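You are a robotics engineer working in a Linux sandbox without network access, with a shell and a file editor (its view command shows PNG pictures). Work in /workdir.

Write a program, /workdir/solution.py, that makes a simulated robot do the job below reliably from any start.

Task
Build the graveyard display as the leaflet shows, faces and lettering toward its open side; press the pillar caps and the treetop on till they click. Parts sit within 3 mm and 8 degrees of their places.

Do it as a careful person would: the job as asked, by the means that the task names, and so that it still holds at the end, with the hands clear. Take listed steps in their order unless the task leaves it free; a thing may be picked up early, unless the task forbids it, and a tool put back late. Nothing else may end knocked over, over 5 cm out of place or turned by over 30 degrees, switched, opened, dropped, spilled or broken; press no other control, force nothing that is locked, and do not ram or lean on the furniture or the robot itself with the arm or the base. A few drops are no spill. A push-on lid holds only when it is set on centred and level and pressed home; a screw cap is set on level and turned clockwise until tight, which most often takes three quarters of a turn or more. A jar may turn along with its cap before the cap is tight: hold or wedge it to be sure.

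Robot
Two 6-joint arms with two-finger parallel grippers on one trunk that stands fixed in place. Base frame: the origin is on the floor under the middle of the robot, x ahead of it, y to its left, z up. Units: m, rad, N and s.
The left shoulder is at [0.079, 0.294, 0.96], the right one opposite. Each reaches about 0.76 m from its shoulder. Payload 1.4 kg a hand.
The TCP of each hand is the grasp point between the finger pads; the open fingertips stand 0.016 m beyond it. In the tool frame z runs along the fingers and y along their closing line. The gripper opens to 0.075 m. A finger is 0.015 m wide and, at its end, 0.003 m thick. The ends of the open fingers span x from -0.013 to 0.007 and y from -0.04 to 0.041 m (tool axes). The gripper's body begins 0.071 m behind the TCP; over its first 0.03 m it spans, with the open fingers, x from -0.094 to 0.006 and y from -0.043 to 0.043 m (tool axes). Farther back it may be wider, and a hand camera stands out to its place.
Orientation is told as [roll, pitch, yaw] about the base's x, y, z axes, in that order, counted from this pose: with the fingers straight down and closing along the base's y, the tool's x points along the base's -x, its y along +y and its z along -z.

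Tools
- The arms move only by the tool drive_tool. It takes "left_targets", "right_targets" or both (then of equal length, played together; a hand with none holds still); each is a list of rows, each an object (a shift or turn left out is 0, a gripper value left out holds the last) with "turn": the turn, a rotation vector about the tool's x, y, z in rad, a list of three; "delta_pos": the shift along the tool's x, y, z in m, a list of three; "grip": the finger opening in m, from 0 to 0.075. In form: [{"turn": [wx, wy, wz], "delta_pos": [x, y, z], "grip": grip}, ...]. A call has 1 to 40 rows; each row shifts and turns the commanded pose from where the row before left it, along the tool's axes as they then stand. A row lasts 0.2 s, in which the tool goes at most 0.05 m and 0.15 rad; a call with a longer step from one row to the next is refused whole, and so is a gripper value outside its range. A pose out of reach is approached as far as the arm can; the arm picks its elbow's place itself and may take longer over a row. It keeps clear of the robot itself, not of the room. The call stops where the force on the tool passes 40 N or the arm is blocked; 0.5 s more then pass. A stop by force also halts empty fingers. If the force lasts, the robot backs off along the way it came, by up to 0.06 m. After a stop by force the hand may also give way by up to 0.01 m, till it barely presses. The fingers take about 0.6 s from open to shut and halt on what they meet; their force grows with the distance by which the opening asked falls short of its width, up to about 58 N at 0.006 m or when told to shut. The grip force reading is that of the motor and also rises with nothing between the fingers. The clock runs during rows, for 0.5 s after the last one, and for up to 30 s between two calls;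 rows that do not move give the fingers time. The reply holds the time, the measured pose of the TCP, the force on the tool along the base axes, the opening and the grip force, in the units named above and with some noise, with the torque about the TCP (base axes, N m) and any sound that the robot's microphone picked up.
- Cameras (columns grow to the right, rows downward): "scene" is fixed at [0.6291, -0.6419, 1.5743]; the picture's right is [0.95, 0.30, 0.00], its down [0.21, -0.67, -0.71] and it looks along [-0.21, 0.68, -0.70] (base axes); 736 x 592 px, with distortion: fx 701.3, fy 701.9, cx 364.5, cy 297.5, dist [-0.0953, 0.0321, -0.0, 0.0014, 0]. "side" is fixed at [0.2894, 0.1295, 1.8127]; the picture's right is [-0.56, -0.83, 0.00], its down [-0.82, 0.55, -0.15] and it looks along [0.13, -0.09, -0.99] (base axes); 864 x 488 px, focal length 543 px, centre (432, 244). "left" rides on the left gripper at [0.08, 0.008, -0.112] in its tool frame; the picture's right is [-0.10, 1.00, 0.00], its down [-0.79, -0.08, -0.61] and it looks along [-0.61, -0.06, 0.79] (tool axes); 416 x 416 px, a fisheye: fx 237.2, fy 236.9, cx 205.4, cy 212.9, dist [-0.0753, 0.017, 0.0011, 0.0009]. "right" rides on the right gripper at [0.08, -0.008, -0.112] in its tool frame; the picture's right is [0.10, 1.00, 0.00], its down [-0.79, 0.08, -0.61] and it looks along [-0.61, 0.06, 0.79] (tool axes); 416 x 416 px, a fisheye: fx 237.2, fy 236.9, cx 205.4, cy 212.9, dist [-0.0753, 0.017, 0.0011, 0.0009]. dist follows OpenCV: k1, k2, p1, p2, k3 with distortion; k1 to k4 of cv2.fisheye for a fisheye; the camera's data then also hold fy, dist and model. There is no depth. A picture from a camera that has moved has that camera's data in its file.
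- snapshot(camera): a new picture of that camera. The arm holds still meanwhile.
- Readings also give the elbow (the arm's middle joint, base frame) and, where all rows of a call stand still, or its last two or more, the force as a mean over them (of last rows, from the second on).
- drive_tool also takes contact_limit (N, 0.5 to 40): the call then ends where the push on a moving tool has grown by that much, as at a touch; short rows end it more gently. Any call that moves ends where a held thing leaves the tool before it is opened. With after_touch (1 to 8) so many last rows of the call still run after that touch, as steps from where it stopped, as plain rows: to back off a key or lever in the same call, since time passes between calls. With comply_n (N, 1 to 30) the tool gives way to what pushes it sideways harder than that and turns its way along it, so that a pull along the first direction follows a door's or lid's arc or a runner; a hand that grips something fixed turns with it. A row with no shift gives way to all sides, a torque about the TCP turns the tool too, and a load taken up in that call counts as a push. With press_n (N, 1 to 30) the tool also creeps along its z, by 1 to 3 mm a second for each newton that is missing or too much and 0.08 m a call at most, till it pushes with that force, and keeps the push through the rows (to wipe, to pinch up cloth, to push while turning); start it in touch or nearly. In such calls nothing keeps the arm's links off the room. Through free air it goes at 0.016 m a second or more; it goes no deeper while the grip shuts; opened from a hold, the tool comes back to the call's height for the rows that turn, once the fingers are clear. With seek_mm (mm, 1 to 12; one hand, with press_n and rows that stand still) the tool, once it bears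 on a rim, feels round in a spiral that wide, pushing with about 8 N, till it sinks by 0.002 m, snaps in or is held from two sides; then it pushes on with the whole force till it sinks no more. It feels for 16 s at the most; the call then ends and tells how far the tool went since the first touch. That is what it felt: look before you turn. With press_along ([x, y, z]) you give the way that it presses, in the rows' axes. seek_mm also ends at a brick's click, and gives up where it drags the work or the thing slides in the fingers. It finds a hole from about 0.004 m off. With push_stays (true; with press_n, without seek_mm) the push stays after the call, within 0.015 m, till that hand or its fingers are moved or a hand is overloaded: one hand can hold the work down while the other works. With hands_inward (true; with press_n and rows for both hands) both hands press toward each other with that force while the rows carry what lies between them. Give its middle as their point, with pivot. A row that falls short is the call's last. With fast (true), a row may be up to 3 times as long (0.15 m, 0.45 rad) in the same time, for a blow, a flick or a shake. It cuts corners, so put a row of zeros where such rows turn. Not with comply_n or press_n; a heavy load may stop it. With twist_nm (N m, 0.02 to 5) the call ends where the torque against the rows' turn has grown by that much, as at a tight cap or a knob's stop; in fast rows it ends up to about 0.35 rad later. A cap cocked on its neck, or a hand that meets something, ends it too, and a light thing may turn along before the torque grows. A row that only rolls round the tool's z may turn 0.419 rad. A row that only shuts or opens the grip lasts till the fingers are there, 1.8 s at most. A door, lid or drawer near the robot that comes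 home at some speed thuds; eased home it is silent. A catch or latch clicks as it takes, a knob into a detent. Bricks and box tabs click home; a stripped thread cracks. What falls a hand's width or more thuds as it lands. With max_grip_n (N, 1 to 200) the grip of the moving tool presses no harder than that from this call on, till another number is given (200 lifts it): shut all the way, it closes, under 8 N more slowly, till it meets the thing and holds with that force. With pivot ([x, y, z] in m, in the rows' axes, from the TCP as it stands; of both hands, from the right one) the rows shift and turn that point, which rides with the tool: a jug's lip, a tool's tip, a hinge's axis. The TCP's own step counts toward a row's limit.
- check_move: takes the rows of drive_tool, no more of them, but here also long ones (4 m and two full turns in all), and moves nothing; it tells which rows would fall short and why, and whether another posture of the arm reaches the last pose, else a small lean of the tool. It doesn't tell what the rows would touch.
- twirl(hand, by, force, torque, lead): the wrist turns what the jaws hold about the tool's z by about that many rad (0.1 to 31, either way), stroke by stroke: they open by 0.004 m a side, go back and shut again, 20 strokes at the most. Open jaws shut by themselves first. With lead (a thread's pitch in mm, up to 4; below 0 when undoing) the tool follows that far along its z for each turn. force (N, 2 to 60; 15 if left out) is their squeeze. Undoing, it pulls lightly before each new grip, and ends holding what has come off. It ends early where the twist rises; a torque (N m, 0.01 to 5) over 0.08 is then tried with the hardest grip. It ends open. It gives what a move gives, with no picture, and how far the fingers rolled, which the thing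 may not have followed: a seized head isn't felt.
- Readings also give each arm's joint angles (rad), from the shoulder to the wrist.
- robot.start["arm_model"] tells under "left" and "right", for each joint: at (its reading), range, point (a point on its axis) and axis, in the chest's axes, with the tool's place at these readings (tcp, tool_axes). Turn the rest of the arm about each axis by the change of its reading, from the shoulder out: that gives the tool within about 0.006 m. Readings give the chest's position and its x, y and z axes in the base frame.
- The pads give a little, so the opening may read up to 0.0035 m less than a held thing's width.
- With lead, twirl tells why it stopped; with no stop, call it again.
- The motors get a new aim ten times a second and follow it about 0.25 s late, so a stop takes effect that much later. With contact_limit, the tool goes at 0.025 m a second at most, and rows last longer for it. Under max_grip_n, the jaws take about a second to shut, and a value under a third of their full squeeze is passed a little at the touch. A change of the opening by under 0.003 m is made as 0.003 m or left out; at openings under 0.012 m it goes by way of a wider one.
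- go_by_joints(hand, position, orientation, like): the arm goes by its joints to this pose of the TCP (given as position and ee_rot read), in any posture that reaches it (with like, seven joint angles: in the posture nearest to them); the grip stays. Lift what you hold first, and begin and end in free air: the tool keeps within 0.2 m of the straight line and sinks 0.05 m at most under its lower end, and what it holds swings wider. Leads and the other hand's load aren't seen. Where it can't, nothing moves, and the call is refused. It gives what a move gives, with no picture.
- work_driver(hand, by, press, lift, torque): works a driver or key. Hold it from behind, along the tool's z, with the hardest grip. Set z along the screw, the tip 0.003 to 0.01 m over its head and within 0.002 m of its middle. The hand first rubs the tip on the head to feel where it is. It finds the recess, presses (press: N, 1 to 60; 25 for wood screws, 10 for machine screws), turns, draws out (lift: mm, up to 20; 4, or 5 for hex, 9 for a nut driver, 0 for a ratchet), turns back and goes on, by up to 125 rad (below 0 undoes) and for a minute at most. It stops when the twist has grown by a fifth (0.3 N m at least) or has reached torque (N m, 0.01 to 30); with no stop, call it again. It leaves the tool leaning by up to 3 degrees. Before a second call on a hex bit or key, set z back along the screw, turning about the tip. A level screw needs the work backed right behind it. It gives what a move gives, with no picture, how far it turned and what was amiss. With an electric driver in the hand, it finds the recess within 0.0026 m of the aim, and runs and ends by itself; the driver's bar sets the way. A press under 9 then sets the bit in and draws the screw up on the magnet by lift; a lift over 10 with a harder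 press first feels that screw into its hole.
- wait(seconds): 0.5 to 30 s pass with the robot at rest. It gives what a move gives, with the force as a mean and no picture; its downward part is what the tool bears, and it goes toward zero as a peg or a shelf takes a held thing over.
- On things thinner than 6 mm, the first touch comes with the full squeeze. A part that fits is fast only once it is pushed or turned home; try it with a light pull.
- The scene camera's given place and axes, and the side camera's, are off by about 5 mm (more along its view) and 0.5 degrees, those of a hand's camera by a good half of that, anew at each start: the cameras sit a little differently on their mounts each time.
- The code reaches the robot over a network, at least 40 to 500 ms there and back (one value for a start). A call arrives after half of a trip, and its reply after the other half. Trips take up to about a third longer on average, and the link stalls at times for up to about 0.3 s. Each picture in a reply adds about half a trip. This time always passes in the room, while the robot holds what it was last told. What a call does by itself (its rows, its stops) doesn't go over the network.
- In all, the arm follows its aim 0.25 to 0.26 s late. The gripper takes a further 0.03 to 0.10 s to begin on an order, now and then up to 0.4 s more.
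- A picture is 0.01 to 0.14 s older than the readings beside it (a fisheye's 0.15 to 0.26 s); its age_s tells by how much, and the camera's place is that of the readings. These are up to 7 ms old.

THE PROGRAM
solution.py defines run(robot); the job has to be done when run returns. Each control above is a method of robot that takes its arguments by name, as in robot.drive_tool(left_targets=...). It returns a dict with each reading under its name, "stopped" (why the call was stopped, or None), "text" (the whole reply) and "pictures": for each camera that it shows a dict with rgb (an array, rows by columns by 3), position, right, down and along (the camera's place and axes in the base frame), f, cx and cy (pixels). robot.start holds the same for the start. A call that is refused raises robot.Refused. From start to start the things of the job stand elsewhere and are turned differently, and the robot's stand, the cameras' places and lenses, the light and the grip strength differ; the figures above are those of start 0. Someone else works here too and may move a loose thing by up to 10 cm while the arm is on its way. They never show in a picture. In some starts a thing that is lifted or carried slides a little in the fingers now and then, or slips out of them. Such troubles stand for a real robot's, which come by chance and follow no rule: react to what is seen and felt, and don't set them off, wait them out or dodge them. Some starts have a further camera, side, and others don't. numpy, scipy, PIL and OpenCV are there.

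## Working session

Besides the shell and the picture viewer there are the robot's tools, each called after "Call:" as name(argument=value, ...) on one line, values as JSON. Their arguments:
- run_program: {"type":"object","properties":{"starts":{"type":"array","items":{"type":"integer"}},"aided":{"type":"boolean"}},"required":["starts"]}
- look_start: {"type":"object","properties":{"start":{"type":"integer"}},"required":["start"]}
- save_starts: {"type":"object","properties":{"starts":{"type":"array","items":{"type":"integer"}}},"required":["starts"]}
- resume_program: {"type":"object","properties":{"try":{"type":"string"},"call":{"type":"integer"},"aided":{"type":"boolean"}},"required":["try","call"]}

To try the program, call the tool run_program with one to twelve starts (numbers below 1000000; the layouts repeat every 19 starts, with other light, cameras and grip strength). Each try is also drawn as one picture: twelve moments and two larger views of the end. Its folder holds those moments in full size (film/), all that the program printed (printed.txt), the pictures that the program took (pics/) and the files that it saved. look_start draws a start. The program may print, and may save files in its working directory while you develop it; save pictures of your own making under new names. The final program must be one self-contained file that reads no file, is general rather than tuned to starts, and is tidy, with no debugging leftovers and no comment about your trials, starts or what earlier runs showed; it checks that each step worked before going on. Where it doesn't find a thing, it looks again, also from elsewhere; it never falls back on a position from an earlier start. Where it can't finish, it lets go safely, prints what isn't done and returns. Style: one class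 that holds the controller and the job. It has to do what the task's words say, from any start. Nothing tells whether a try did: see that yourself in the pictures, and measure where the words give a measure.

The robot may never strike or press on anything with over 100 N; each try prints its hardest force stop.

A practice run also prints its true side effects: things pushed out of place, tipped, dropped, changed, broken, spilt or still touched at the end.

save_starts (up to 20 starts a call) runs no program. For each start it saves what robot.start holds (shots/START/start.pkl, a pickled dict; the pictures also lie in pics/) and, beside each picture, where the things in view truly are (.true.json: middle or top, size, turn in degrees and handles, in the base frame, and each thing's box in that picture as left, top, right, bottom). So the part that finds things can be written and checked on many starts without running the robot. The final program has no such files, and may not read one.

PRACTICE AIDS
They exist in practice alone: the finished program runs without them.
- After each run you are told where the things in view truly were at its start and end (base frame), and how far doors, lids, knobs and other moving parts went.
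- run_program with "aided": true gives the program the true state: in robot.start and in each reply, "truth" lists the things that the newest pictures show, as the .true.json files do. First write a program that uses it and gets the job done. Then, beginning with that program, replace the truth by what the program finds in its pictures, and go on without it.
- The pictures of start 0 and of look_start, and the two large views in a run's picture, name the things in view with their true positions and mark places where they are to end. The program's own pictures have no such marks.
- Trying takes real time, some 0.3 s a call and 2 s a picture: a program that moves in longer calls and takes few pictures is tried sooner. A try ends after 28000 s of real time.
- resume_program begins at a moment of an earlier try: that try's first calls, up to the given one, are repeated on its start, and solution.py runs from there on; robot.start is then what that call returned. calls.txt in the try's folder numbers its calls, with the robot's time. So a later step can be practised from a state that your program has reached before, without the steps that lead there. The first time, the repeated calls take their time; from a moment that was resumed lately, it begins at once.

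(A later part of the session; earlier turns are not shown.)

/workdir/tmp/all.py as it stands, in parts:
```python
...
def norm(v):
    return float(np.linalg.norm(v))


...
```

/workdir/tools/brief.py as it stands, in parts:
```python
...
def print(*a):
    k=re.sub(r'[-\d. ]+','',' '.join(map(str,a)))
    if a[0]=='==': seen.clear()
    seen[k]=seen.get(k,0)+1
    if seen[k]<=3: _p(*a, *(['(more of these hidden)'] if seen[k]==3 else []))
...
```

Call:
run_program(starts=[372,373,374,375,376,377,378,379,380,381,382,383])

```text
start 372: the program ran to its end; ended at 1382 s after 644 calls; force stops 0; side effects: none; picture: runs/095_start372/film.png
truly, at the start (base frame, m): display plinth middle [0.545, 0.077, 0.753], turned -97.0 degrees; stone pillar middle [0.444, 0.347, 0.772], turned 5.0 degrees; stone pillar middle [0.454, 0.225, 0.772], turned 66.0 degrees; stone pillar middle [0.375, 0.27, 0.772], turned 3.0 degrees; stone pillar middle [0.676, 0.336, 0.772], turned 88.0 degrees; fence panel middle [0.635, 0.255, 0.766], turned -90.0 degrees; fence panel middle [0.597, 0.255, 0.766], turned -90.0 degrees; fence panel middle [0.559, 0.255, 0.766], turned -90.0 degrees; headstone middle [0.483, -0.145, 0.767], turned -160.0 degrees; stone cross middle [0.6, -0.141, 0.773], turned -90.0 degrees; tree trunk middle [0.6, -0.195, 0.78], turned -90.0 degrees; moss mound middle [0.664, -0.06, 0.753], turned 73.0 degrees; orange model pumpkin middle [0.398, 0.046, 0.755], turned 96.0 degrees; yellow model pumpkin middle [0.385, 0.112, 0.752], turned 1.0 degrees; model ghost middle [0.411, -0.134, 0.76], turned 99.0 degrees; tiny doll middle [0.668, -0.181, 0.762], turned 165.0 degrees
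truly, at the end (base frame, m): display plinth middle [0.45, 0.077, 0.753], turned -96.0 degrees; stone pillar middle [0.511, 0.001, 0.776], turned -6.0 degrees; stone pillar middle [0.39, 0.152, 0.776], turned -96.0 degrees; stone pillar middle [0.525, 0.136, 0.776], turned 174.0 degrees; stone pillar middle [0.375, 0.016, 0.776], turned -6.0 degrees; fence panel middle [0.443, 0.008, 0.778], turned -6.0 degrees; fence panel middle [0.458, 0.144, 0.778], turned -6.0 degrees; fence panel middle [0.518, 0.069, 0.778], turned -96.0 degrees; headstone middle [0.488, 0.068, 0.771], turned -97.0 degrees; stone cross middle [0.484, 0.031, 0.773], turned -96.0 degrees; tree trunk middle [0.49, 0.109, 0.779], turned -49.0 degrees; moss mound middle [0.454, 0.072, 0.757], turned -96.0 degrees; orange model pumpkin middle [0.439, 0.036, 0.771], turned -74.0 degrees; yellow model pumpkin middle [0.413, 0.116, 0.768], turned 165.0 degrees; model ghost middle [0.453, 0.115, 0.776], turned -96.0 degrees; tiny doll middle [0.402, 0.076, 0.778], turned -93.0 degrees

start 373: the program ran to its end; ended at 1281 s after 582 calls; force stops 0; side effects: none; picture: runs/095_start373/film.png
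truly, at the start (base frame, m): display plinth middle [0.452, 0.124, 0.753], turned -89.0 degrees; stone pillar middle [0.404, 0.416, 0.772], turned 75.0 degrees; stone pillar middle [0.309, 0.263, 0.772], turned -4.0 degrees; stone pillar middle [0.606, 0.354, 0.772], turned -170.0 degrees; stone pillar middle [0.35, 0.243, 0.772], turned 163.0 degrees; fence panel middle [0.535, 0.305, 0.766], turned -90.0 degrees; fence panel middle [0.497, 0.305, 0.766], turned -90.0 degrees; fence panel middle [0.459, 0.305, 0.766], turned -90.0 degrees; headstone middle [0.521, -0.247, 0.767], turned 119.0 degrees; stone cross middle [0.5, -0.091, 0.773], turned -90.0 degrees; tree trunk middle [0.5, -0.145, 0.78], turned -90.0 degrees; moss mound middle [0.573, 0.123, 0.753], turned -12.0 degrees; orange model pumpkin middle [0.377, -0.045, 0.755], turned 12.0 degrees; yellow model pumpkin middle [0.571, 0.043, 0.752], turned -152.0 degrees; model ghost middle [0.304, -0.001, 0.76], turned -12.0 degrees; tiny doll middle [0.314, 0.182, 0.762], turned -76.0 degrees
truly, at the end (base frame, m): display plinth middle [0.452, 0.123, 0.753], turned -89.0 degrees; stone pillar middle [0.521, 0.056, 0.776], turned 91.0 degrees; stone pillar middle [0.383, 0.19, 0.776], turned 1.0 degrees; stone pillar middle [0.385, 0.054, 0.776], turned 91.0 degrees; stone pillar middle [0.519, 0.192, 0.776], turned -179.0 degrees; fence panel middle [0.453, 0.055, 0.778], turned -179.0 degrees; fence panel middle [0.451, 0.191, 0.778], turned -179.0 degrees; fence panel middle [0.52, 0.124, 0.778], turned 91.0 degrees; headstone middle [0.49, 0.12, 0.771], turned -89.0 degrees; stone cross middle [0.491, 0.082, 0.773], turned -89.0 degrees; tree trunk middle [0.488, 0.16, 0.779], turned -56.0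 degrees; moss mound middle [0.456, 0.12, 0.757], turned -89.0 degrees; orange model pumpkin middle [0.446, 0.082, 0.771], turned -155.0 degrees; yellow model pumpkin middle [0.41, 0.158, 0.768], turned -126.0 degrees; model ghost middle [0.449, 0.161, 0.776], turned -88.0 degrees; tiny doll middle [0.404, 0.117, 0.778], turned -90.0 degrees

start 374: the program ran to its end; ended at 1336 s after 603 calls; force stops 0; side effects: none; picture: runs/095_start374/film.png
truly, at the start (base frame, m): display plinth middle [0.376, 0.064, 0.753], turned -86.0 degrees; stone pillar middle [0.293, 0.188, 0.772], turned -106.0 degrees; stone pillar middle [0.313, 0.292, 0.772], turned 161.0 degrees; stone pillar middle [0.544, 0.345, 0.772], turned -51.0 degrees; stone pillar middle [0.59, 0.304, 0.772], turned 29.0 degrees; fence panel middle [0.485, 0.255, 0.766], turned -90.0 degrees; fence panel middle [0.447, 0.255, 0.766], turned -90.0 degrees; fence panel middle [0.409, 0.255, 0.766], turned -90.0 degrees; headstone middle [0.375, -0.125, 0.767], turned 29.0 degrees; stone cross middle [0.45, -0.141, 0.773], turned -90.0 degrees; tree trunk middle [0.45, -0.195, 0.78], turned -90.0 degrees; moss mound middle [0.235, 0.027, 0.753], turned -140.0 degrees; orange model pumpkin middle [0.294, -0.089, 0.755], turned -107.0 degrees; yellow model pumpkin middle [0.509, -0.147, 0.752], turned 106.0 degrees; model ghost middle [0.363, -0.236, 0.76], turned -176.0 degrees; tiny doll middle [0.354, -0.168, 0.762], turned -3.0 degrees
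truly, at the end (base frame, m): display plinth middle [0.376, 0.064, 0.753], turned -86.0 degrees; stone pillar middle [0.448, 0.001, 0.776], turned 3.0 degrees; stone pillar middle [0.439, 0.136, 0.776], turned 94.0 degrees; stone pillar middle [0.303, 0.127, 0.776], turned -176.0 degrees; stone pillar middle [0.312, -0.009, 0.776], turned 4.0 degrees; fence panel middle [0.38, -0.004, 0.778], turned 4.0 degrees; fence panel middle [0.371, 0.131, 0.778], turned 4.0 degrees; fence panel middle [0.444, 0.068, 0.778], turned -86.0 degrees; headstone middle [0.414, 0.062, 0.771], turned -86.0 degrees; stone cross middle [0.417, 0.025, 0.773], turned -85.0 degrees; tree trunk middle [0.409, 0.102, 0.779], turned -38.0 degrees; moss mound middle [0.38, 0.06, 0.757], turned -86.0 degrees; orange model pumpkin middle [0.372, 0.022, 0.771], turned 100.0 degrees; yellow model pumpkin middle [0.331, 0.097, 0.768], turned -47.0 degrees; model ghost middle [0.371, 0.102, 0.776], turned -85.0 degrees; tiny doll middle [0.327, 0.055, 0.778], turned -85.0 degrees

start 375: the program ran to its end; ended at 1382 s after 708 calls; force stops 0; side effects: none; picture: runs/095_start375/film.png
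truly, at the start (base frame, m): display plinth middle [0.628, 0.05, 0.753], turned -85.0 degrees; stone pillar middle [0.47, 0.09, 0.772], turned -4.0 degrees; stone pillar middle [0.518, 0.202, 0.772], turned 145.0 degrees; stone pillar middle [0.473, 0.355, 0.772], turned -124.0 degrees; stone pillar middle [0.475, -0.022, 0.772], turned -178.0 degrees; fence panel middle [0.685, 0.255, 0.766], turned -90.0 degrees; fence panel middle [0.647, 0.255, 0.766], turned -90.0 degrees; fence panel middle [0.609, 0.255, 0.766], turned -90.0 degrees; headstone middle [0.491, -0.072, 0.767], turned -62.0 degrees; stone cross middle [0.65, -0.141, 0.773], turned -90.0 degrees; tree trunk middle [0.65, -0.195, 0.78], turned -90.0 degrees; moss mound middle [0.44, -0.18, 0.753], turned -103.0 degrees; orange model pumpkin middle [0.589, -0.103, 0.755], turned 155.0 degrees; yellow model pumpkin middle [0.431, -0.014, 0.752], turned -44.0 degrees; model ghost middle [0.506, 0.252, 0.76], turned 99.0 degrees; tiny doll middle [0.445, -0.126, 0.762], turned -110.0 degrees
truly, at the end (base frame, m): display plinth middle [0.485, 0.086, 0.753], turned -86.0 degrees; stone pillar middle [0.549, 0.158, 0.776], turned 4.0 degrees; stone pillar middle [0.412, 0.149, 0.776], turned -176.0 degrees; stone pillar middle [0.557, 0.022, 0.776], turned -86.0 degrees; stone pillar middle [0.422, 0.013, 0.776], turned -176.0 degrees; fence panel middle [0.48, 0.153, 0.778], turned 4.0 degrees; fence panel middle [0.489, 0.018, 0.778], turned 4.0 degrees; fence panel middle [0.552, 0.09, 0.778], turned -86.0 degrees; headstone middle [0.523, 0.084, 0.771], turned -85.0 degrees; stone cross middle [0.526, 0.046, 0.773], turned -86.0 degrees; tree trunk middle [0.519, 0.124, 0.779], turned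 -61.0 degrees; moss mound middle [0.49, 0.082, 0.757], turned -86.0 degrees; orange model pumpkin middle [0.482, 0.044, 0.771], turned -179.0 degrees; yellow model pumpkin middle [0.441, 0.119, 0.768], turned 150.0 degrees; model ghost middle [0.48, 0.123, 0.776], turned -88.0 degrees; tiny doll middle [0.437, 0.076, 0.778], turned -83.0 degrees

start 376: the program ran to its end; ended at 1486 s after 685 calls; force stops 0; side effects: none; picture: runs/095_start376/film.png
truly, at the start (base frame, m): display plinth middle [0.605, -0.022, 0.753], turned 82.0 degrees; stone pillar middle [0.531, 0.159, 0.772], turned 28.0 degrees; stone pillar middle [0.485, 0.028, 0.772], turned -173.0 degrees; stone pillar middle [0.484, 0.118, 0.772], turned -16.0 degrees; stone pillar middle [0.458, 0.188, 0.772], turned -152.0 degrees; fence panel middle [0.685, 0.155, 0.766], turned -90.0 degrees; fence panel middle [0.647, 0.155, 0.766], turned -90.0 degrees; fence panel middle [0.609, 0.155, 0.766], turned -90.0 degrees; headstone middle [0.443, -0.177, 0.767], turned 121.0 degrees; stone cross middle [0.65, -0.241, 0.773], turned -90.0 degrees; tree trunk middle [0.65, -0.295, 0.78], turned -90.0 degrees; moss mound middle [0.554, -0.244, 0.753], turned 33.0 degrees; orange model pumpkin middle [0.461, -0.039, 0.755], turned -43.0 degrees; yellow model pumpkin middle [0.694, -0.209, 0.752], turned 82.0 degrees; model ghost middle [0.448, -0.104, 0.76], turned -173.0 degrees; tiny doll middle [0.46, -0.274, 0.762], turned -44.0 degrees
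truly, at the end (base frame, m): display plinth middle [0.495, 0.007, 0.753], turned 81.0 degrees; stone pillar middle [0.572, 0.064, 0.776], turned -9.0 degrees; stone pillar middle [0.552, -0.07, 0.776], turned 171.0 degrees; stone pillar middle [0.438, 0.084, 0.776], turned -9.0 degrees; stone pillar middle [0.418, -0.05, 0.776], turned 172.0 degrees; fence panel middle [0.505, 0.074, 0.778], turned -9.0 degrees; fence panel middle [0.486, -0.06, 0.778], turned -9.0 degrees; fence panel middle [0.428, 0.017, 0.778], turned -98.0 degrees; headstone middle [0.458, 0.017, 0.771], turned 82.0 degrees; stone cross middle [0.463, 0.054, 0.773], turned -99.0 degrees; tree trunk middle [0.454, -0.023, 0.779], turned -27.0 degrees; moss mound middle [0.492, 0.011, 0.757], turned 81.0 degrees; orange model pumpkin middle [0.507, 0.047, 0.771], turned -15.0 degrees; yellow model pumpkin middle [0.531, -0.035, 0.768], turned 86.0 degrees; model ghost middle [0.491, -0.03, 0.776], turned 80.0 degrees; tiny doll middle [0.544, 0.006, 0.778], turned 81.0 degrees

start 377: the program ran to its end; ended at 1335 s after 612 calls; force stops 0; side effects: none; picture: runs/095_start377/film.png
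truly, at the start (base frame, m): display plinth middle [0.546, 0.081, 0.753], turned -92.0 degrees; stone pillar middle [0.662, 0.352, 0.772], turned 143.0 degrees; stone pillar middle [0.357, 0.262, 0.772], turned -5.0 degrees; stone pillar middle [0.418, 0.228, 0.772], turned 111.0 degrees; stone pillar middle [0.448, 0.307, 0.772], turned 26.0 degrees; fence panel middle [0.585, 0.255, 0.766], turned -90.0 degrees; fence panel middle [0.547, 0.255, 0.766], turned -90.0 degrees; fence panel middle [0.509, 0.255, 0.766], turned -90.0 degrees; headstone middle [0.481, -0.067, 0.767], turned 153.0 degrees; stone cross middle [0.55, -0.141, 0.773], turned -90.0 degrees; tree trunk middle [0.55, -0.195, 0.78], turned -90.0 degrees; moss mound middle [0.363, 0.001, 0.753], turned 126.0 degrees; orange model pumpkin middle [0.439, -0.196, 0.755], turned -5.0 degrees; yellow model pumpkin middle [0.613, -0.16, 0.752], turned 120.0 degrees; model ghost middle [0.471, -0.113, 0.76], turned -153.0 degrees; tiny doll middle [0.368, -0.14, 0.762], turned -112.0 degrees
truly, at the end (base frame, m): display plinth middle [0.419, 0.067, 0.753], turned -91.0 degrees; stone pillar middle [0.349, 0.0, 0.776], turned 89.0 degrees; stone pillar middle [0.488, 0.134, 0.776], turned -1.0 degrees; stone pillar middle [0.486, -0.002, 0.776], turned 89.0 degrees; stone pillar middle [0.352, 0.136, 0.776], turned -1.0 degrees; fence panel middle [0.417, -0.001, 0.778], turned -1.0 degrees; fence panel middle [0.42, 0.135, 0.778], turned -1.0 degrees; fence panel middle [0.487, 0.066, 0.778], turned -91.0 degrees; headstone middle [0.457, 0.063, 0.771], turned -92.0 degrees; stone cross middle [0.456, 0.025, 0.773], turned -91.0 degrees; tree trunk middle [0.456, 0.103, 0.779], turned -43.0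 degrees; moss mound middle [0.423, 0.063, 0.757], turned 89.0 degrees; orange model pumpkin middle [0.412, 0.026, 0.771], turned -147.0 degrees; yellow model pumpkin middle [0.378, 0.104, 0.768], turned 166.0 degrees; model ghost middle [0.417, 0.106, 0.776], turned -92.0 degrees; tiny doll middle [0.37, 0.061, 0.778], turned -88.0 degrees

start 378: the program ran to its end; ended at 1942 s after 793 calls; force stops 0; side effects: none; picture: runs/095_start378/film.png
truly, at the start (base frame, m): display plinth middle [0.567, 0.113, 0.753], turned -90.0 degrees; stone pillar middle [0.413, 0.227, 0.772], turned -149.0 degrees; stone pillar middle [0.507, 0.285, 0.772], turned -49.0 degrees; stone pillar middle [0.499, -0.02, 0.772], turned 74.0 degrees; stone pillar middle [0.503, 0.348, 0.772], turned -59.0 degrees; fence panel middle [0.635, 0.305, 0.766], turned -90.0 degrees; fence panel middle [0.597, 0.305, 0.766], turned -90.0 degrees; fence panel middle [0.559, 0.305, 0.766], turned -90.0 degrees; headstone middle [0.485, 0.231, 0.767], turned -91.0 degrees; stone cross middle [0.6, -0.091, 0.773], turned -90.0 degrees; tree trunk middle [0.6, -0.145, 0.78], turned -90.0 degrees; moss mound middle [0.447, 0.149, 0.753], turned -76.0 degrees; orange model pumpkin middle [0.386, -0.088, 0.755], turned 97.0 degrees; yellow model pumpkin middle [0.378, -0.159, 0.752], turned -115.0 degrees; model ghost middle [0.64, -0.183, 0.76], turned -165.0 degrees; tiny doll middle [0.645, -0.011, 0.762], turned -144.0 degrees
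truly, at the end (base frame, m): display plinth middle [0.452, 0.119, 0.753], turned -89.0 degrees; stone pillar middle [0.518, 0.189, 0.776], turned -89.0 degrees; stone pillar middle [0.382, 0.186, 0.776], turned -89.0 degrees; stone pillar middle [0.385, 0.049, 0.776], turned 91.0 degrees; stone pillar middle [0.521, 0.053, 0.776], turned -89.0 degrees; fence panel middle [0.453, 0.051, 0.778], turned 2.0 degrees; fence panel middle [0.45, 0.187, 0.778], turned 2.0 degrees; fence panel middle [0.52, 0.121, 0.778], turned 91.0 degrees; headstone middle [0.49, 0.116, 0.771], turned -89.0 degrees; stone cross middle [0.491, 0.078, 0.773], turned -89.0 degrees; tree trunk middle [0.487, 0.156, 0.779], turned -93.0 degrees; moss mound middle [0.456, 0.115, 0.757], turned -89.0 degrees; orange model pumpkin middle [0.446, 0.078, 0.771], turned 127.0 degrees; yellow model pumpkin middle [0.409, 0.154, 0.768], turned 83.0 degrees; model ghost middle [0.449, 0.157, 0.776], turned -90.0 degrees; tiny doll middle [0.403, 0.113, 0.778], turned -88.0 degrees

start 379: the program ran to its end; ended at 1396 s after 589 calls; force stops 0; side effects: none; picture: runs/095_start379/film.png
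truly, at the start (base frame, m): display plinth middle [0.532, 0.053, 0.753], turned -88.0 degrees; stone pillar middle [0.433, 0.291, 0.772], turned -168.0 degrees; stone pillar middle [0.696, 0.331, 0.772], turned -170.0 degrees; stone pillar middle [0.329, 0.241, 0.772], turned 118.0 degrees; stone pillar middle [0.42, 0.243, 0.772], turned 129.0 degrees; fence panel middle [0.585, 0.255, 0.766], turned -90.0 degrees; fence panel middle [0.547, 0.255, 0.766], turned -90.0 degrees; fence panel middle [0.509, 0.255, 0.766], turned -90.0 degrees; headstone middle [0.39, -0.119, 0.767], turned 172.0 degrees; stone cross middle [0.55, -0.141, 0.773], turned -90.0 degrees; tree trunk middle [0.55, -0.195, 0.78], turned -90.0 degrees; moss mound middle [0.377, -0.012, 0.753], turned -31.0 degrees; orange model pumpkin middle [0.436, -0.174, 0.755], turned 153.0 degrees; yellow model pumpkin middle [0.334, -0.124, 0.752], turned 95.0 degrees; model ghost middle [0.449, 0.19, 0.76], turned -137.0 degrees; tiny doll middle [0.594, -0.071, 0.762], turned -107.0 degrees
truly, at the end (base frame, m): display plinth middle [0.44, 0.05, 0.753], turned -87.0 degrees; stone pillar middle [0.368, 0.114, 0.776], turned -177.0 degrees; stone pillar middle [0.376, -0.023, 0.776], turned 93.0 degrees; stone pillar middle [0.504, 0.121, 0.776], turned -176.0 degrees; stone pillar middle [0.513, -0.014, 0.776], turned 93.0 degrees; fence panel middle [0.445, -0.019, 0.778], turned 4.0 degrees; fence panel middle [0.436, 0.118, 0.778], turned 3.0 degrees; fence panel middle [0.508, 0.054, 0.778], turned -86.0 degrees; headstone middle [0.478, 0.048, 0.771], turned -87.0 degrees; stone cross middle [0.481, 0.01, 0.773], turned -87.0 degrees; tree trunk middle [0.474, 0.087, 0.779], turned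 -62.0 degrees; moss mound middle [0.444, 0.046, 0.757], turned 94.0 degrees; orange model pumpkin middle [0.437, 0.008, 0.771], turned 146.0 degrees; yellow model pumpkin middle [0.396, 0.083, 0.768], turned -64.0 degrees; model ghost middle [0.436, 0.087, 0.776], turned -85.0 degrees; tiny doll middle [0.392, 0.041, 0.778], turned -87.0 degrees

start 380: the program ran to its end; ended at 1328 s after 660 calls; force stops 0; side effects: none; picture: runs/095_start380/film.png
truly, at the start (base frame, m): display plinth middle [0.567, 0.063, 0.753], turned -90.0 degrees; stone pillar middle [0.355, 0.227, 0.772], turned 8.0 degrees; stone pillar middle [0.445, 0.305, 0.772], turned 159.0 degrees; stone pillar middle [0.509, 0.186, 0.772], turned 110.0 degrees; stone pillar middle [0.401, 0.273, 0.772], turned 6.0 degrees; fence panel middle [0.635, 0.255, 0.766], turned -90.0 degrees; fence panel middle [0.597, 0.255, 0.766], turned -90.0 degrees; fence panel middle [0.559, 0.255, 0.766], turned -90.0 degrees; headstone middle [0.524, -0.148, 0.767], turned -7.0 degrees; stone cross middle [0.6, -0.141, 0.773], turned -90.0 degrees; tree trunk middle [0.6, -0.195, 0.78], turned -90.0 degrees; moss mound middle [0.517, -0.09, 0.753], turned -38.0 degrees; orange model pumpkin middle [0.456, -0.201, 0.755], turned -29.0 degrees; yellow model pumpkin middle [0.404, 0.213, 0.752], turned -120.0 degrees; model ghost middle [0.388, -0.084, 0.76], turned -57.0 degrees; tiny doll middle [0.715, -0.146, 0.762], turned -45.0 degrees
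truly, at the end (base frame, m): display plinth middle [0.439, 0.035, 0.753], turned -86.0 degrees; stone pillar middle [0.502, 0.106, 0.776], turned 4.0 degrees; stone pillar middle [0.511, -0.029, 0.776], turned -176.0 degrees; stone pillar middle [0.375, -0.038, 0.776], turned 4.0 degrees; stone pillar middle [0.366, 0.098, 0.776], turned 4.0 degrees; fence panel middle [0.442, -0.034, 0.778], turned 4.0 degrees; fence panel middle [0.434, 0.103, 0.778], turned 3.0 degrees; fence panel middle [0.507, 0.039, 0.778], turned -86.0 degrees; headstone middle [0.477, 0.033, 0.771], turned -86.0 degrees; stone cross middle [0.48, -0.005, 0.773], turned -86.0 degrees; tree trunk middle [0.472, 0.072, 0.779], turned -64.0 degrees; moss mound middle [0.444, 0.03, 0.757], turned 94.0 degrees; orange model pumpkin middle [0.435, -0.007, 0.771], turned 19.0 degrees; yellow model pumpkin middle [0.395, 0.068, 0.768], turned -175.0 degrees; model ghost middle [0.435, 0.072, 0.776], turned -82.0 degrees; tiny doll middle [0.39, 0.025, 0.778], turned -87.0 degrees

start 381: the program ran to its end; ended at 1266 s after 572 calls; force stops 0; side effects: none; picture: runs/095_start381/film.png
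truly, at the start (base frame, m): display plinth middle [0.456, 0.021, 0.753], turned -91.0 degrees; stone pillar middle [0.563, 0.245, 0.772], turned 86.0 degrees; stone pillar middle [0.279, 0.262, 0.772], turned -115.0 degrees; stone pillar middle [0.284, 0.193, 0.772], turned 37.0 degrees; stone pillar middle [0.339, 0.22, 0.772], turned 169.0 degrees; fence panel middle [0.535, 0.205, 0.766], turned -90.0 degrees; fence panel middle [0.497, 0.205, 0.766], turned -90.0 degrees; fence panel middle [0.459, 0.205, 0.766], turned -90.0 degrees; headstone middle [0.567, -0.131, 0.767], turned 146.0 degrees; stone cross middle [0.5, -0.191, 0.773], turned -90.0 degrees; tree trunk middle [0.5, -0.245, 0.78], turned -90.0 degrees; moss mound middle [0.275, -0.075, 0.753], turned -167.0 degrees; orange model pumpkin middle [0.354, -0.195, 0.755], turned -104.0 degrees; yellow model pumpkin middle [0.636, -0.271, 0.752], turned 127.0 degrees; model ghost middle [0.391, -0.1, 0.76], turned 51.0 degrees; tiny doll middle [0.3, -0.212, 0.762], turned 9.0 degrees
truly, at the end (base frame, m): display plinth middle [0.457, 0.021, 0.753], turned -91.0 degrees; stone pillar middle [0.387, -0.045, 0.776], turned 89.0 degrees; stone pillar middle [0.39, 0.091, 0.776], turned 89.0 degrees; stone pillar middle [0.523, -0.048, 0.776], turned -91.0 degrees; stone pillar middle [0.526, 0.088, 0.776], turned -91.0 degrees; fence panel middle [0.455, -0.047, 0.778], turned -1.0 degrees; fence panel middle [0.458, 0.09, 0.778], turned -1.0 degrees; fence panel middle [0.524, 0.019, 0.778], turned -91.0 degrees; headstone middle [0.495, 0.017, 0.771], turned -91.0 degrees; stone cross middle [0.494, -0.021, 0.773], turned -91.0 degrees; tree trunk middle [0.494, 0.056, 0.779], turned -51.0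 degrees; moss mound middle [0.46, 0.017, 0.757], turned -91.0 degrees; orange model pumpkin middle [0.45, -0.02, 0.771], turned -57.0 degrees; yellow model pumpkin middle [0.415, 0.058, 0.768], turned 171.0 degrees; model ghost middle [0.455, 0.059, 0.776], turned -90.0 degrees; tiny doll middle [0.408, 0.016, 0.778], turned -91.0 degrees

start 382: the program ran to its end; ended at 1322 s after 624 calls; force stops 0; side effects: none; picture: runs/095_start382/film.png
truly, at the start (base frame, m): display plinth middle [0.498, 0.115, 0.753], turned -92.0 degrees; stone pillar middle [0.278, 0.394, 0.772], turned 77.0 degrees; stone pillar middle [0.293, 0.256, 0.772], turned 135.0 degrees; stone pillar middle [0.368, 0.201, 0.772], turned -70.0 degrees; stone pillar middle [0.356, 0.293, 0.772], turned 171.0 degrees; fence panel middle [0.535, 0.305, 0.766], turned -90.0 degrees; fence panel middle [0.497, 0.305, 0.766], turned -90.0 degrees; fence panel middle [0.459, 0.305, 0.766], turned -90.0 degrees; headstone middle [0.546, -0.015, 0.745], turned -30.0 degrees; stone cross middle [0.5, -0.091, 0.773], turned -90.0 degrees; tree trunk middle [0.5, -0.145, 0.78], turned -90.0 degrees; moss mound middle [0.307, 0.011, 0.753], turned -82.0 degrees; orange model pumpkin middle [0.304, 0.173, 0.755], turned -43.0 degrees; yellow model pumpkin middle [0.308, 0.062, 0.752], turned -43.0 degrees; model ghost middle [0.361, 0.032, 0.76], turned 139.0 degrees; tiny doll middle [0.287, -0.097, 0.762], turned 135.0 degrees
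truly, at the end (base frame, m): display plinth middle [0.499, 0.115, 0.753], turned -92.0 degrees; stone pillar middle [0.428, 0.049, 0.776], turned -2.0 degrees; stone pillar middle [0.432, 0.185, 0.776], turned 88.0 degrees; stone pillar middle [0.569, 0.18, 0.776], turned -2.0 degrees; stone pillar middle [0.564, 0.044, 0.776], turned 88.0 degrees; fence panel middle [0.497, 0.046, 0.778], turned 178.0 degrees; fence panel middle [0.566, 0.112, 0.778], turned -92.0 degrees; fence panel middle [0.5, 0.182, 0.778], turned -2.0 degrees; headstone middle [0.537, 0.109, 0.771], turned -91.0 degrees; stone cross middle [0.536, 0.071, 0.773], turned -92.0 degrees; tree trunk middle [0.536, 0.15, 0.779], turned -59.0 degrees; moss mound middle [0.502, 0.11, 0.757], turned -92.0 degrees; orange model pumpkin middle [0.492, 0.074, 0.771], turned -76.0 degrees; yellow model pumpkin middle [0.457, 0.152, 0.768], turned 171.0 degrees; model ghost middle [0.498, 0.153, 0.776], turned -92.0 degrees; tiny doll middle [0.45, 0.111, 0.778], turned -92.0 degrees

start 383: the program ran to its end; ended at 1311 s after 604 calls; force stops 0; side effects: none; picture: runs/095_start383/film.png
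truly, at the start (base frame, m): display plinth middle [0.494, 0.046, 0.753], turned -89.0 degrees; stone pillar middle [0.405, 0.186, 0.772], turned -5.0 degrees; stone pillar middle [0.285, 0.21, 0.772], turned -171.0 degrees; stone pillar middle [0.321, 0.288, 0.772], turned -166.0 degrees; stone pillar middle [0.267, 0.292, 0.772], turned 152.0 degrees; fence panel middle [0.535, 0.255, 0.766], turned -90.0 degrees; fence panel middle [0.497, 0.255, 0.766], turned -90.0 degrees; fence panel middle [0.459, 0.255, 0.766], turned -90.0 degrees; headstone middle [0.425, -0.131, 0.767], turned 92.0 degrees; stone cross middle [0.5, -0.141, 0.773], turned -90.0 degrees; tree trunk middle [0.5, -0.195, 0.78], turned -90.0 degrees; moss mound middle [0.274, -0.113, 0.753], turned -52.0 degrees; orange model pumpkin middle [0.325, -0.113, 0.755], turned -89.0 degrees; yellow model pumpkin middle [0.403, -0.198, 0.752], turned -156.0 degrees; model ghost middle [0.368, -0.076, 0.76], turned -90.0 degrees; tiny doll middle [0.572, -0.122, 0.762], turned -49.0 degrees
truly, at the end (base frame, m): display plinth middle [0.494, 0.046, 0.753], turned -90.0 degrees; stone pillar middle [0.561, 0.114, 0.776], turned 1.0 degrees; stone pillar middle [0.562, -0.021, 0.776], turned 90.0 degrees; stone pillar middle [0.425, 0.113, 0.776], turned -179.0 degrees; stone pillar middle [0.426, -0.022, 0.776], turned 91.0 degrees; fence panel middle [0.494, -0.022, 0.778], turned 0.0 degrees; fence panel middle [0.492, 0.114, 0.778], turned 1.0 degrees; fence panel middle [0.562, 0.047, 0.778], turned -89.0 degrees; headstone middle [0.531, 0.042, 0.771], turned -89.0 degrees; stone cross middle [0.532, 0.005, 0.773], turned -90.0 degrees; tree trunk middle [0.53, 0.082, 0.779], turned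 -56.0 degrees; moss mound middle [0.497, 0.042, 0.757], turned 91.0 degrees; orange model pumpkin middle [0.488, 0.005, 0.771], turned 106.0 degrees; yellow model pumpkin middle [0.452, 0.082, 0.768], turned -122.0 degrees; model ghost middle [0.491, 0.084, 0.776], turned -90.0 degrees; tiny doll middle [0.446, 0.04, 0.778], turned -91.0 degrees
```

```bash
cd /workdir; python tools/brief.py 095 0 | cut -c1-170; python tools/ends.py 095 2
```

```text
== 095_start372
   The graveyard display is built. 
   644 END t 1381.6 cpu 123 real 1788 mem 248 plans 24
== 095_start373
   The graveyard display is built. 
   582 END t 1281.0 cpu 128 real 1779 mem 277 plans 23
== 095_start374
   194 GAP trunk [451.6 -191.5 744.0] -309/337 
   The graveyard display is built. 
   603 END t 1336.4 cpu 156 real 1747 mem 248 plans 23
== 095_start375
348 PLAN t692 front right pillar [580.8 -203.5] right cost 0.8 to front right pillar tilts 20 20 w18 z37 lean False
   354 TROUBLE the fingers do not get to the pillar 
415 PLAN t821 left fence [691.8 257.5] left cost 8.0 to left fence tilts 32 20 w4 z39 lean True
   429 TROUBLE adrift [ 0.03 -0. 0.05] [-0.23 0.03 -3.07] 
   430 ! stopped in row 5 (left hand): the arm was blocked; the commanded pose is now the measured one ['stopped in row 5 (left hand): the arm was blocke 
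   437 TROUBLE adrift [ 0.03 -0. 0.05] [-1.85 0.2 -2.12] 
   440 TROUBLE adrift [-0.03 0. -0.04] [-0.46 0.46 -0.2 ]  (more of these hidden)
460 PLAN t897 right fence [653.5 257.4] left cost 4.1 to right fence tilts 27 20 w4 z39 lean True
   The graveyard display is built. 
   708 END t 1381.7 cpu 132 real 1879 mem 256 plans 25
== 095_start376
436 PLAN t937 right fence [681.1 167.3] left cost 6.7 to right fence tilts 45 40 w4 z39 lean True
   445 TROUBLE adrift [ 0.02 -0.01 0.04] [-0.24 0.36 -1.43] 
   446 ! stopped in row 5 (left hand): the arm was blocked; the commanded pose is now the measured one ['stopped in row 5 (left hand): the arm was blocke 
592 PLAN t1266 front right cap [511.6 228.6] left cost 6.0 to front right cap tilts 20 20 w23 z7 lean False
   599 ! stopped in row 6 (left hand): the held thing left the tool; the commanded pose is now the measured one ['stopped in row 6 (left hand): the held  
   600 TROUBLE the cap has slipped out of the fingers 
   1 684 PLACED back left pillar [-0.3 0.1 2.5 0.6 0.4 -0.9] False 2 2
   The graveyard display is built. 
   685 END t 1485.5 cpu 120 real 1894 mem 245 plans 25
== 095_start377
   The graveyard display is built. 
   612 END t 1334.5 cpu 121 real 1789 mem 253 plans 24
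== 095_start378
139 PLAN t366 cross [596.8 -83.9] right cost 1.5 to cross tilts 40 40 w28 z42 lean False
   146 ! stopped in row 6 (right hand): the held thing left the tool; the commanded pose is now the measured one ['stopped in row 6 (right hand): the hel 
   147 TROUBLE the cross has slipped out of the fingers 
299 PLAN t790 trunk [597.4 -138.1] right cost 1.6 to trunk tilts 40 40 w14 z54 lean False
   302 TROUBLE there is no room for the hand 
303 PLAN t805 trunk [601.3 -140.1] right cost 2.2 to trunk tilts 39 50 w14 z54 lean False
   381 TROUBLE the trunk does not go in 
   The graveyard display is built. 
   793 END t 1942.1 cpu 159 real 2281 mem 250 plans 29
== 095_start379
   The graveyard display is built. 
   589 END t 1396.2 cpu 129 real 1902 mem 247 plans 22
== 095_start380
   1 295 PLACED ghost [0.3 -0.1 0.3 -0.6 0.4 -5.7] False 4 4
   The graveyard display is built. 
   660 END t 1327.9 cpu 127 real 1758 mem 248 plans 23
== 095_start381
36 PLAN t134 yellow pumpkin [641.0 -280.9] right cost 4.5 to yellow pumpkin tilts 25 25 w23 z8 lean True
   45 TROUBLE no clear route 
452 PLAN t977 front left cap [341.5 69.1] left cost 1.2 to front left cap tilts 0 0 w23 z7 lean False
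   455 TROUBLE the cap is not where it was 
   The graveyard display is built. 
   572 END t 1266.3 cpu 133 real 1648 mem 256 plans 22
== 095_start382
   The graveyard display is built. 
   624 END t 1322.2 cpu 152 real 1802 mem 251 plans 23
== 095_start383
   The graveyard display is built. 
   604 END t 1310.7 cpu 134 real 1764 mem 251 plans 23
```

View /workdir/tmp/a.png

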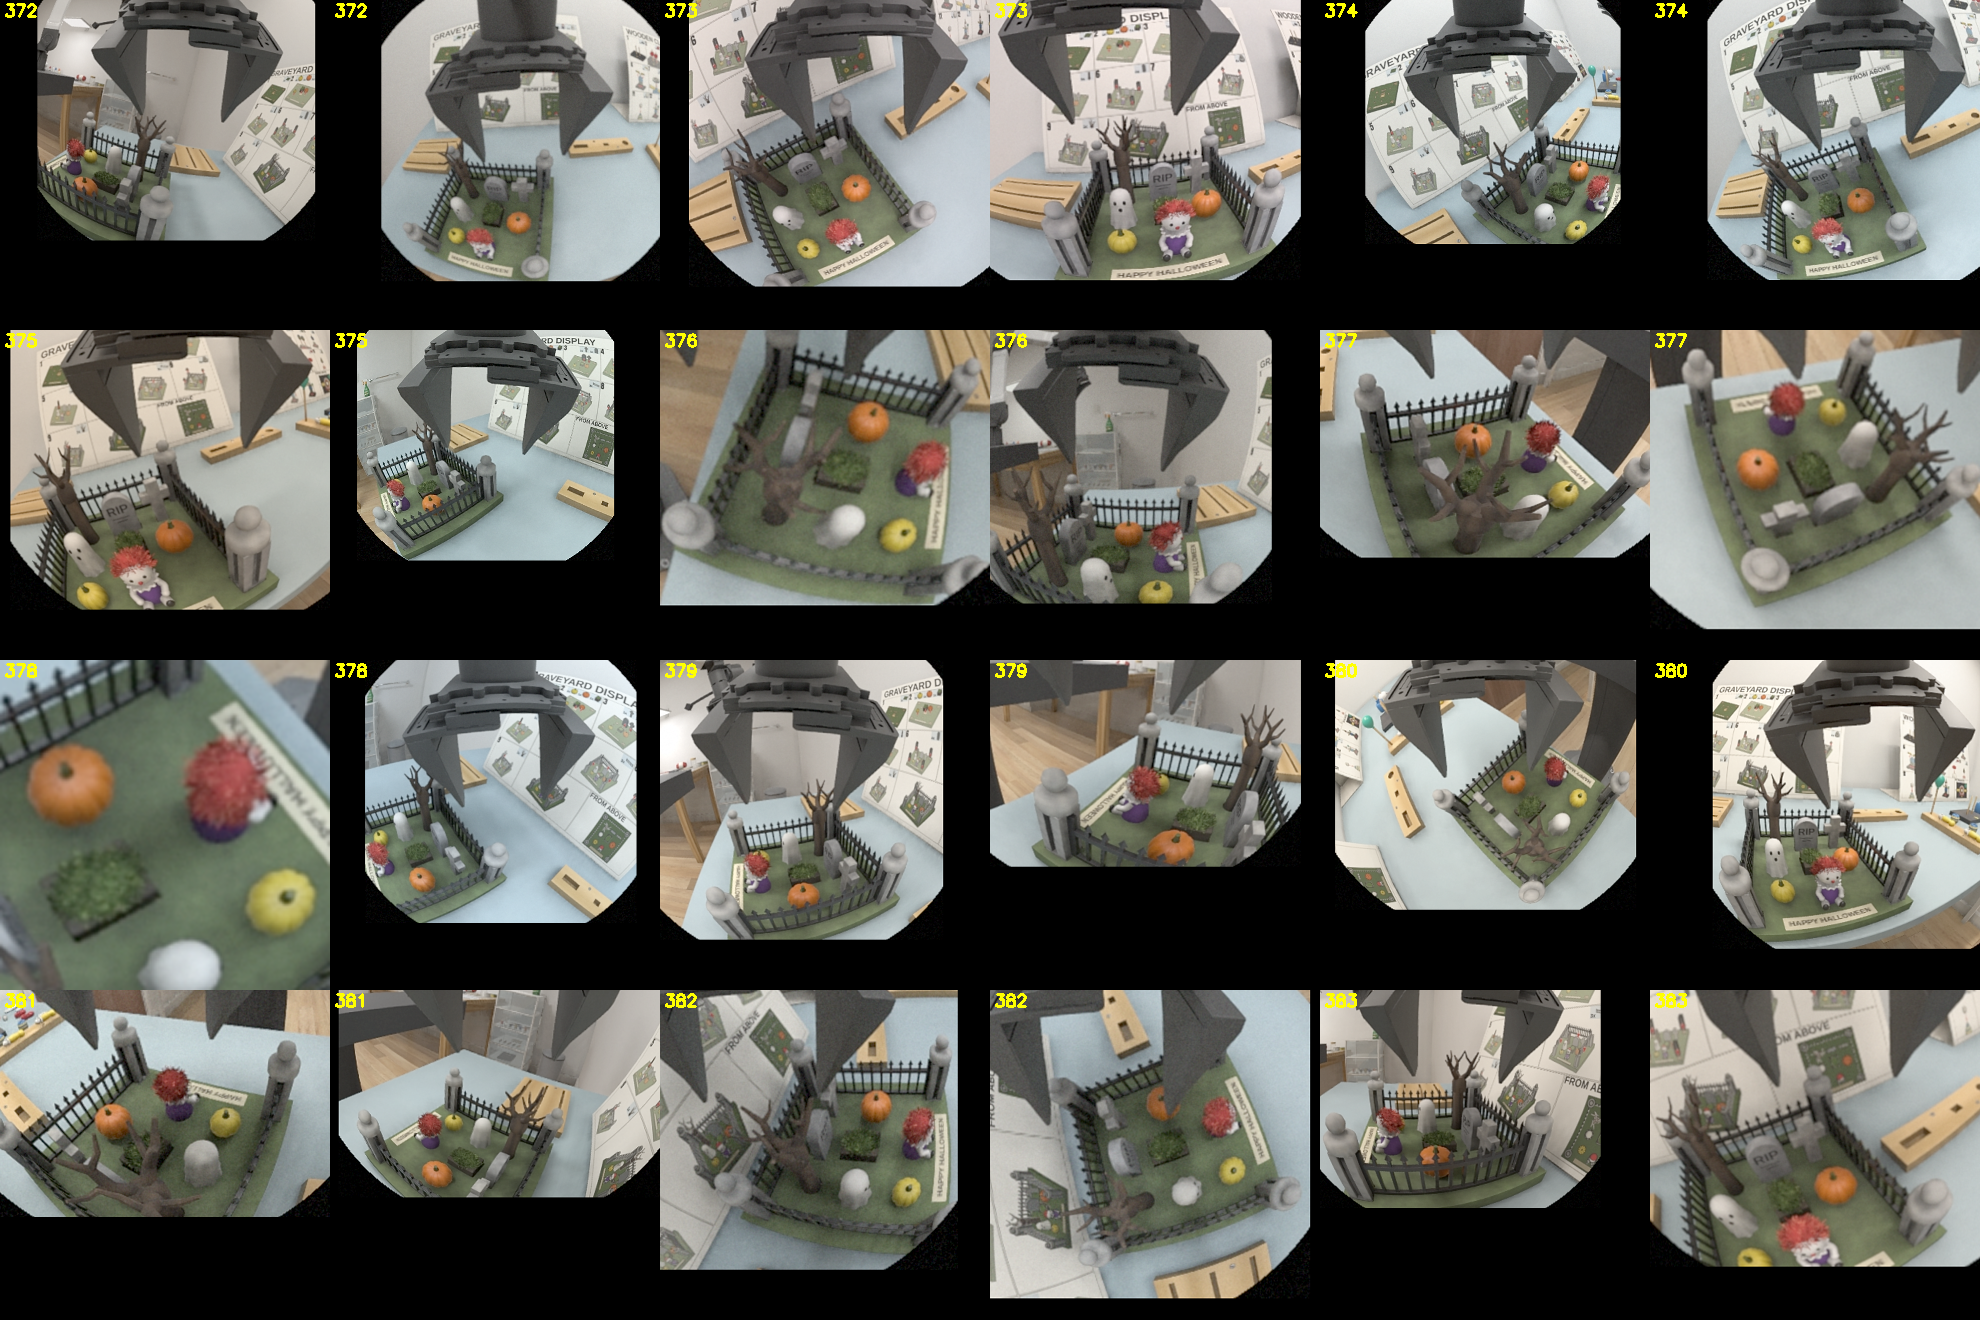

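```bash
cd /workdir && tools/lines.sh 095_start375 415 480 150 | grep -v " q0\." | head -70; echo; tools/lines.sh 095_start376 436 452 150 | grep -v " q0\."; grep -n "def press" -A16 src/e_core.py | cut -c1-170
```

```text
415 PLACED back fence [-0.1 0.6 -0.1 1.6 -1.2 -1.0] True
415 PLAN t821 cpu66 left fence [691.8 257.5] left cost 8.0 to left fence tilts 32 20 w4 z39 lean True
419 landed [-1.1 0.9 -0.7 -0.1 0.5 -0.1] [-2.7 1.2 1.4]
420 soft 6.10 49.00
422 soft 6.10 49.60
424 soft 6.10 26.60
424 grip 6.1 of 4.0, 26.6 N
425 pull 2.50 6.10 27.10 [0.3 0.1 1.5 -0.0 -0.0 0.0]
426 pull 3.20 6.10 26.80 [0.6 0.1 2.3 -0.0 0.0 -0.0]
427 pull 3.90 5.90 26.70 [1.1 0.6 2.7 -0.0 0.1 0.0]
428 pull 4.60 5.90 25.80 [0.9 0.4 2.9 -0.1 0.0 0.0]
429 TROUBLE adrift [ 0.03 -0. 0.05] [-0.23 0.03 -3.07]
429 pull 5.30 5.70 26.00 [0.3 0.0 2.7 -0.1 -0.0 -0.0]
430 ! stopped in row 5 (left hand): the arm was blocked; the commanded pose is now the measured one ['stopped in row 5 (left hand): the arm was blocke
430 pull 6.00 5.70 24.60 [-1.6 0.1 1.5 -0.1 0.1 0.0]
431 pull 6.70 5.30 23.60 [1.1 0.1 4.8 -0.1 0.3 0.0]
432 pull 2 5.50 23.70 [-2.8 -0.3 3.0 -0.2 -0.8 0.1]
433 pull 2.70 5.30 23.10 [-3.0 -0.4 3.2 -0.2 -1.0 0.0]
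434 pull 3.40 5.00 22.40 [-3.4 -0.6 3.8 -0.2 -1.2 -0.0]
435 pull 4.10 4.80 20.70 [-3.9 -0.6 4.7 -0.2 -1.2 0.1]
436 pull 4.80 4.20 18.10 [-4.6 -0.4 6.2 -0.3 -0.9 0.1]
437 TROUBLE adrift [ 0.03 -0. 0.05] [-1.85 0.2 -2.12]
437 pull 5.50 4.00 9.90 [-5.6 -0.3 8.0 -0.2 -0.7 0.0]
438 pull 6.20 3.80 8.60 [44.0 -3.1 86.7 -0.4 -16.4 -1.0]
440 TROUBLE adrift [-0.03 0. -0.04] [-0.46 0.46 -0.2 ]
441 swing 0 0 0.00
443 swing 4 0 10.86
445 hover [-0.6 1.4 7.9] aside [0.0 0.0] F -0.15
446 swing 0 0 0.00
448 hover [-1.8 0.6 -0.5] aside [0.0 0.0] F 0.6
451 hover [0.0 -0.6 0.7] aside [0.0 0.0] F -0.3
452 try [0.1 -0.5 -6.2] aside [0.0 0.0] F -0.2
457 swing 0 0 0.00
457 down [1.1 -0.5 -0.8] aside [0.0 0.0] F 2.61
460 PLACED left fence [0.1 0.2 -0.0 0.2 0.5 -0.4] True
460 PLAN t897 cpu74 right fence [653.5 257.4] left cost 4.1 to right fence tilts 27 20 w4 z39 lean True
464 landed [-2.2 0.8 0.1 0.0 0.3 0.2] [-1.9 0.9 0.3]
467 landed [-1.4 -0.2 0.8 0.1 0.3 0.1] [-3.3 0.4 -0.4]
468 soft 4.60 13.20
468 grip 4.6 of 4.0, 13.2 N
469 pull 2.50 4.60 13.90 [0.5 0.1 0.9 0.0 -0.1 0.0]
470 pull 3.20 4.40 13.20 [0.5 0.6 1.0 0.0 0.0 0.1]
471 pull 3.90 4.40 13.40 [0.7 0.4 1.3 -0.0 -0.0 0.0]
472 pull 4.60 4.40 12.90 [0.4 0.1 1.2 -0.0 -0.0 0.1]
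473 pull 5.30 4.40 13.40 [0.6 0.1 1.5 -0.1 -0.1 0.1]
474 TROUBLE adrift [ 0.03 -0. 0.03] [-1.89 -0.1 -1.44]
474 pull 6.00 4.20 12.50 [0.4 -0.2 9.1 -0.2 -0.3 0.2]
475 pull 2 3.80 8.50 [29.3 -1.9 38.7 -0.1 -8.4 -1.1]
477 TROUBLE adrift [-0.03 0. -0.02] [ 0.14 0.13 -0.38]
478 swing 4 0 26.06
480 swing 0 0 0.00

436 PLACED left fence [-0.4 -0.2 -0.1 -0.9 -2.0 0.4] True
436 PLAN t937 cpu73 right fence [681.1 167.3] left cost 6.7 to right fence tilts 45 40 w4 z39 lean True
440 landed [0.3 -0.2 -0.2 -0.2 -0.2 -0.0] [-1.8 0.4 0.1]
441 soft 5.90 34.00
441 grip 5.9 of 4.0, 34.0 N
442 pull 2.50 5.60 33.60 [-0.1 0.0 1.0 -0.1 0.1 0.3]
443 pull 3.20 5.60 32.60 [-0.2 -0.2 2.5 -0.2 0.3 0.3]
444 pull 3.90 5.30 32.10 [-0.3 0.1 2.4 -0.3 0.4 0.4]
445 TROUBLE adrift [ 0.02 -0.01 0.04] [-0.24 0.36 -1.43]
445 pull 4.60 5.30 30.90 [0.0 0.5 3.7 -0.3 0.4 0.4]
446 ! stopped in row 5 (left hand): the arm was blocked; the commanded pose is now the measured one ['stopped in row 5 (left hand): the arm was blocke
446 pull 5.30 5.00 30.10 [-2.4 0.8 1.5 -0.3 -0.0 0.5]
447 pull 6.00 4.80 28.00 [-1.3 0.8 5.3 -0.4 0.4 0.5]
448 pull 2 4.50 27.00 [-3.4 0.2 3.4 -0.4 -0.2 0.3]
449 pull 2.70 3.90 16.50 [-5.0 0.3 3.4 -0.3 0.1 0.1]
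450 pull 3.40 3.60 15.90 [-5.3 0.3 5.4 -0.3 -0.0 0.0]
451 pull 4.10 3.60 15.10 [12.1 -2.7 28.3 -1.0 -5.1 -0.5]
272:    def press(self, arm, angles, force, point):
273-        """Command what makes the joints' springs push with this force at a point of the tool."""
274-        frames = arm.root.place @ arm_frames(arm.side, self.posture(arm))
275-        torques = (lever(point - frames[6, :3, 3]) @ arm_jacobian(arm.side, frames))[:3].T @ force
276-        goal = angles + torques / JOINT_STIFFNESS
277-        return self.send(arm, self.paced(arm, np.linspace(arm.command, goal, 4)[1:]) + [goal] * 2)
278-
279-    def set_grip(self, arm, gap, **options):
280-        return self.send(arm, [arm.command], grip=gap, **options)
281-
282-    # ------------------------------------------------------------ seeing
283-
284-    def snapshot(self, arm):
285-        picture = self.robot.snapshot(camera=arm.name)["pictures"][arm.name]
286-        tool = inverse(arm_root(arm.side)) @ given_pose(picture) @ inverse(CAMERA_MOUNTS[arm.side])
287-        arm.angles, arm.bias = solve_arm(arm.side, tool)[0], arm.position - tool[:3, 3]
288-        view = self.blank_view(arm, self.where(arm.camera), arm.gap - 0.5 * MM * bool(arm.held))
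```

```bash
cd /workdir && grep -c adrift runs/095*/printed.txt | tr '\n' ' '; echo; grep -h adrift runs/095*/printed.txt | wc -l; grep -n " press " runs/087_start1054/printed.txt | sed 's/  */ /g' | cut -c1-130 | head -30; python - <<'E'
import glob,re,pickle
import numpy as np
rows=[]
for d in sorted(glob.glob('/workdir/runs/095_*')+glob.glob('/workdir/runs/087_*')):
    L=[re.sub(' +',' ',l).split() for l in open(d+'/printed.txt') if l.strip()]
    for a,b in zip(L,L[1:]):
        if len(a)>2 and a[1]=='press' and b[1]!='press':
            v=re.findall(r'\[(.*?)\]',' '.join(a)); rows.append((int(a[2]),round(np.linalg.norm([float(x) for x in v[1].split()]),1)))
import collections
by=collections.defaultdict(list)
for f,r in rows: by[f].append(r)
for f in sorted(by): print(f,len(by[f]),'reading min %.1f med %.1f max %.1f'%(min(by[f]),np.median(by[f]),max(by[f])))
E
```

```text
runs/095_start372/printed.txt:0 runs/095_start373/printed.txt:0 runs/095_start374/printed.txt:0 runs/095_start375/printed.txt:5 runs/095_start376/printed.txt:1 runs/095_start377/printed.txt:0 runs/095_start378/printed.txt:0 runs/095_start379/printed.txt:0 runs/095_start380/printed.txt:0 runs/095_start381/printed.txt:0 runs/095_start382/printed.txt:0 runs/095_start383/printed.txt:0 
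6
682:645 press 6 [-0.8 0.0 -1.0] [-1.5 0.6 4.0] None 0
683:646 press 10 [-1.2 0.0 -2.1] [-0.5 0.1 9.7] None 0
684:647 press 14 [-2.0 -0.1 -3.5] [1.6 -1.0 14.9] None 0
685:648 press 18 [-2.4 0.1 -4.1] [-0.8 0.3 18.7] None 0
686:649 press 22 [-3.5 0.8 -5.9] [-0.7 0.0 21.8] None 0
687:650 press 26 [-4.7 1.1 -8.1] [-1.4 0.5 25.6] None 0
689:651 press 30 [1.0 -1.2 -1.8] [-1.0 -0.8 29.4] stopped in row 5 (left hand): the arm was blocked; the commanded pose is now the
717:693 press 6 [-1.2 0.1 -1.2] [2.0 0.7 6.7] None 0
718:694 press 10 [-2.3 -0.1 -2.4] [2.0 1.2 10.8] None 0
719:695 press 14 [-2.9 -0.6 -3.6] [-0.4 0.0 12.8] None 0
720:696 press 18 [-3.0 -0.5 -4.6] [-0.7 -0.4 17.7] None 0
721:697 press 22 [-4.4 -1.4 -7.0] [-0.8 -0.8 21.3] None 0
723:698 press 26 [-5.9 -2.4 -10.6] [-1.9 -0.6 25.8] None 1
905:758 press 6 [0.2 0.1 -0.6] [-0.5 0.5 5.1] None 0
906:759 press 10 [0.0 0.5 -1.2] [-1.1 0.8 8.9] None 0
907:760 press 14 [-0.1 0.6 -1.7] [0.8 -0.1 13.4] None 0
908:761 press 18 [-0.4 0.6 -2.5] [-1.2 0.5 16.7] None 0
909:762 press 22 [-0.5 0.4 -3.1] [-0.1 1.3 21.2] None 0
911:763 press 26 [-1.6 1.6 -5.3] [1.0 -0.1 25.1] None 1
930:786 press 6 [-0.3 2.1 -2.6] [-0.5 0.9 4.8] None 0
931:787 press 10 [-0.2 2.1 -3.3] [-1.6 1.5 9.6] None 0
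932:788 press 14 [0.2 1.7 -4.0] [-0.1 0.7 13.9] None 0
934:789 press 18 [-0.5 2.4 -6.6] [1.0 -0.3 18.5] None 1
964:825 press 6 [-2.7 1.8 -3.1] [0.3 -0.2 4.5] None 0
965:826 press 10 [-3.4 2.2 -5.0] [-1.1 0.8 8.7] None 0
967:827 press 14 [-4.3 2.9 -6.8] [-2.4 1.0 13.6] None 1
6 4 reading min 4.4 med 6.2 max 7.5
10 28 reading min 7.5 med 9.4 max 11.4
14 52 reading min 12.1 med 13.4 max 15.3
18 52 reading min 16.6 med 17.6 max 19.9
22 53 reading min 20.3 med 21.9 max 24.9
26 41 reading min 4.1 med 25.6 max 27.6
30 12 reading min 3.0 med 28.7 max 29.8
```

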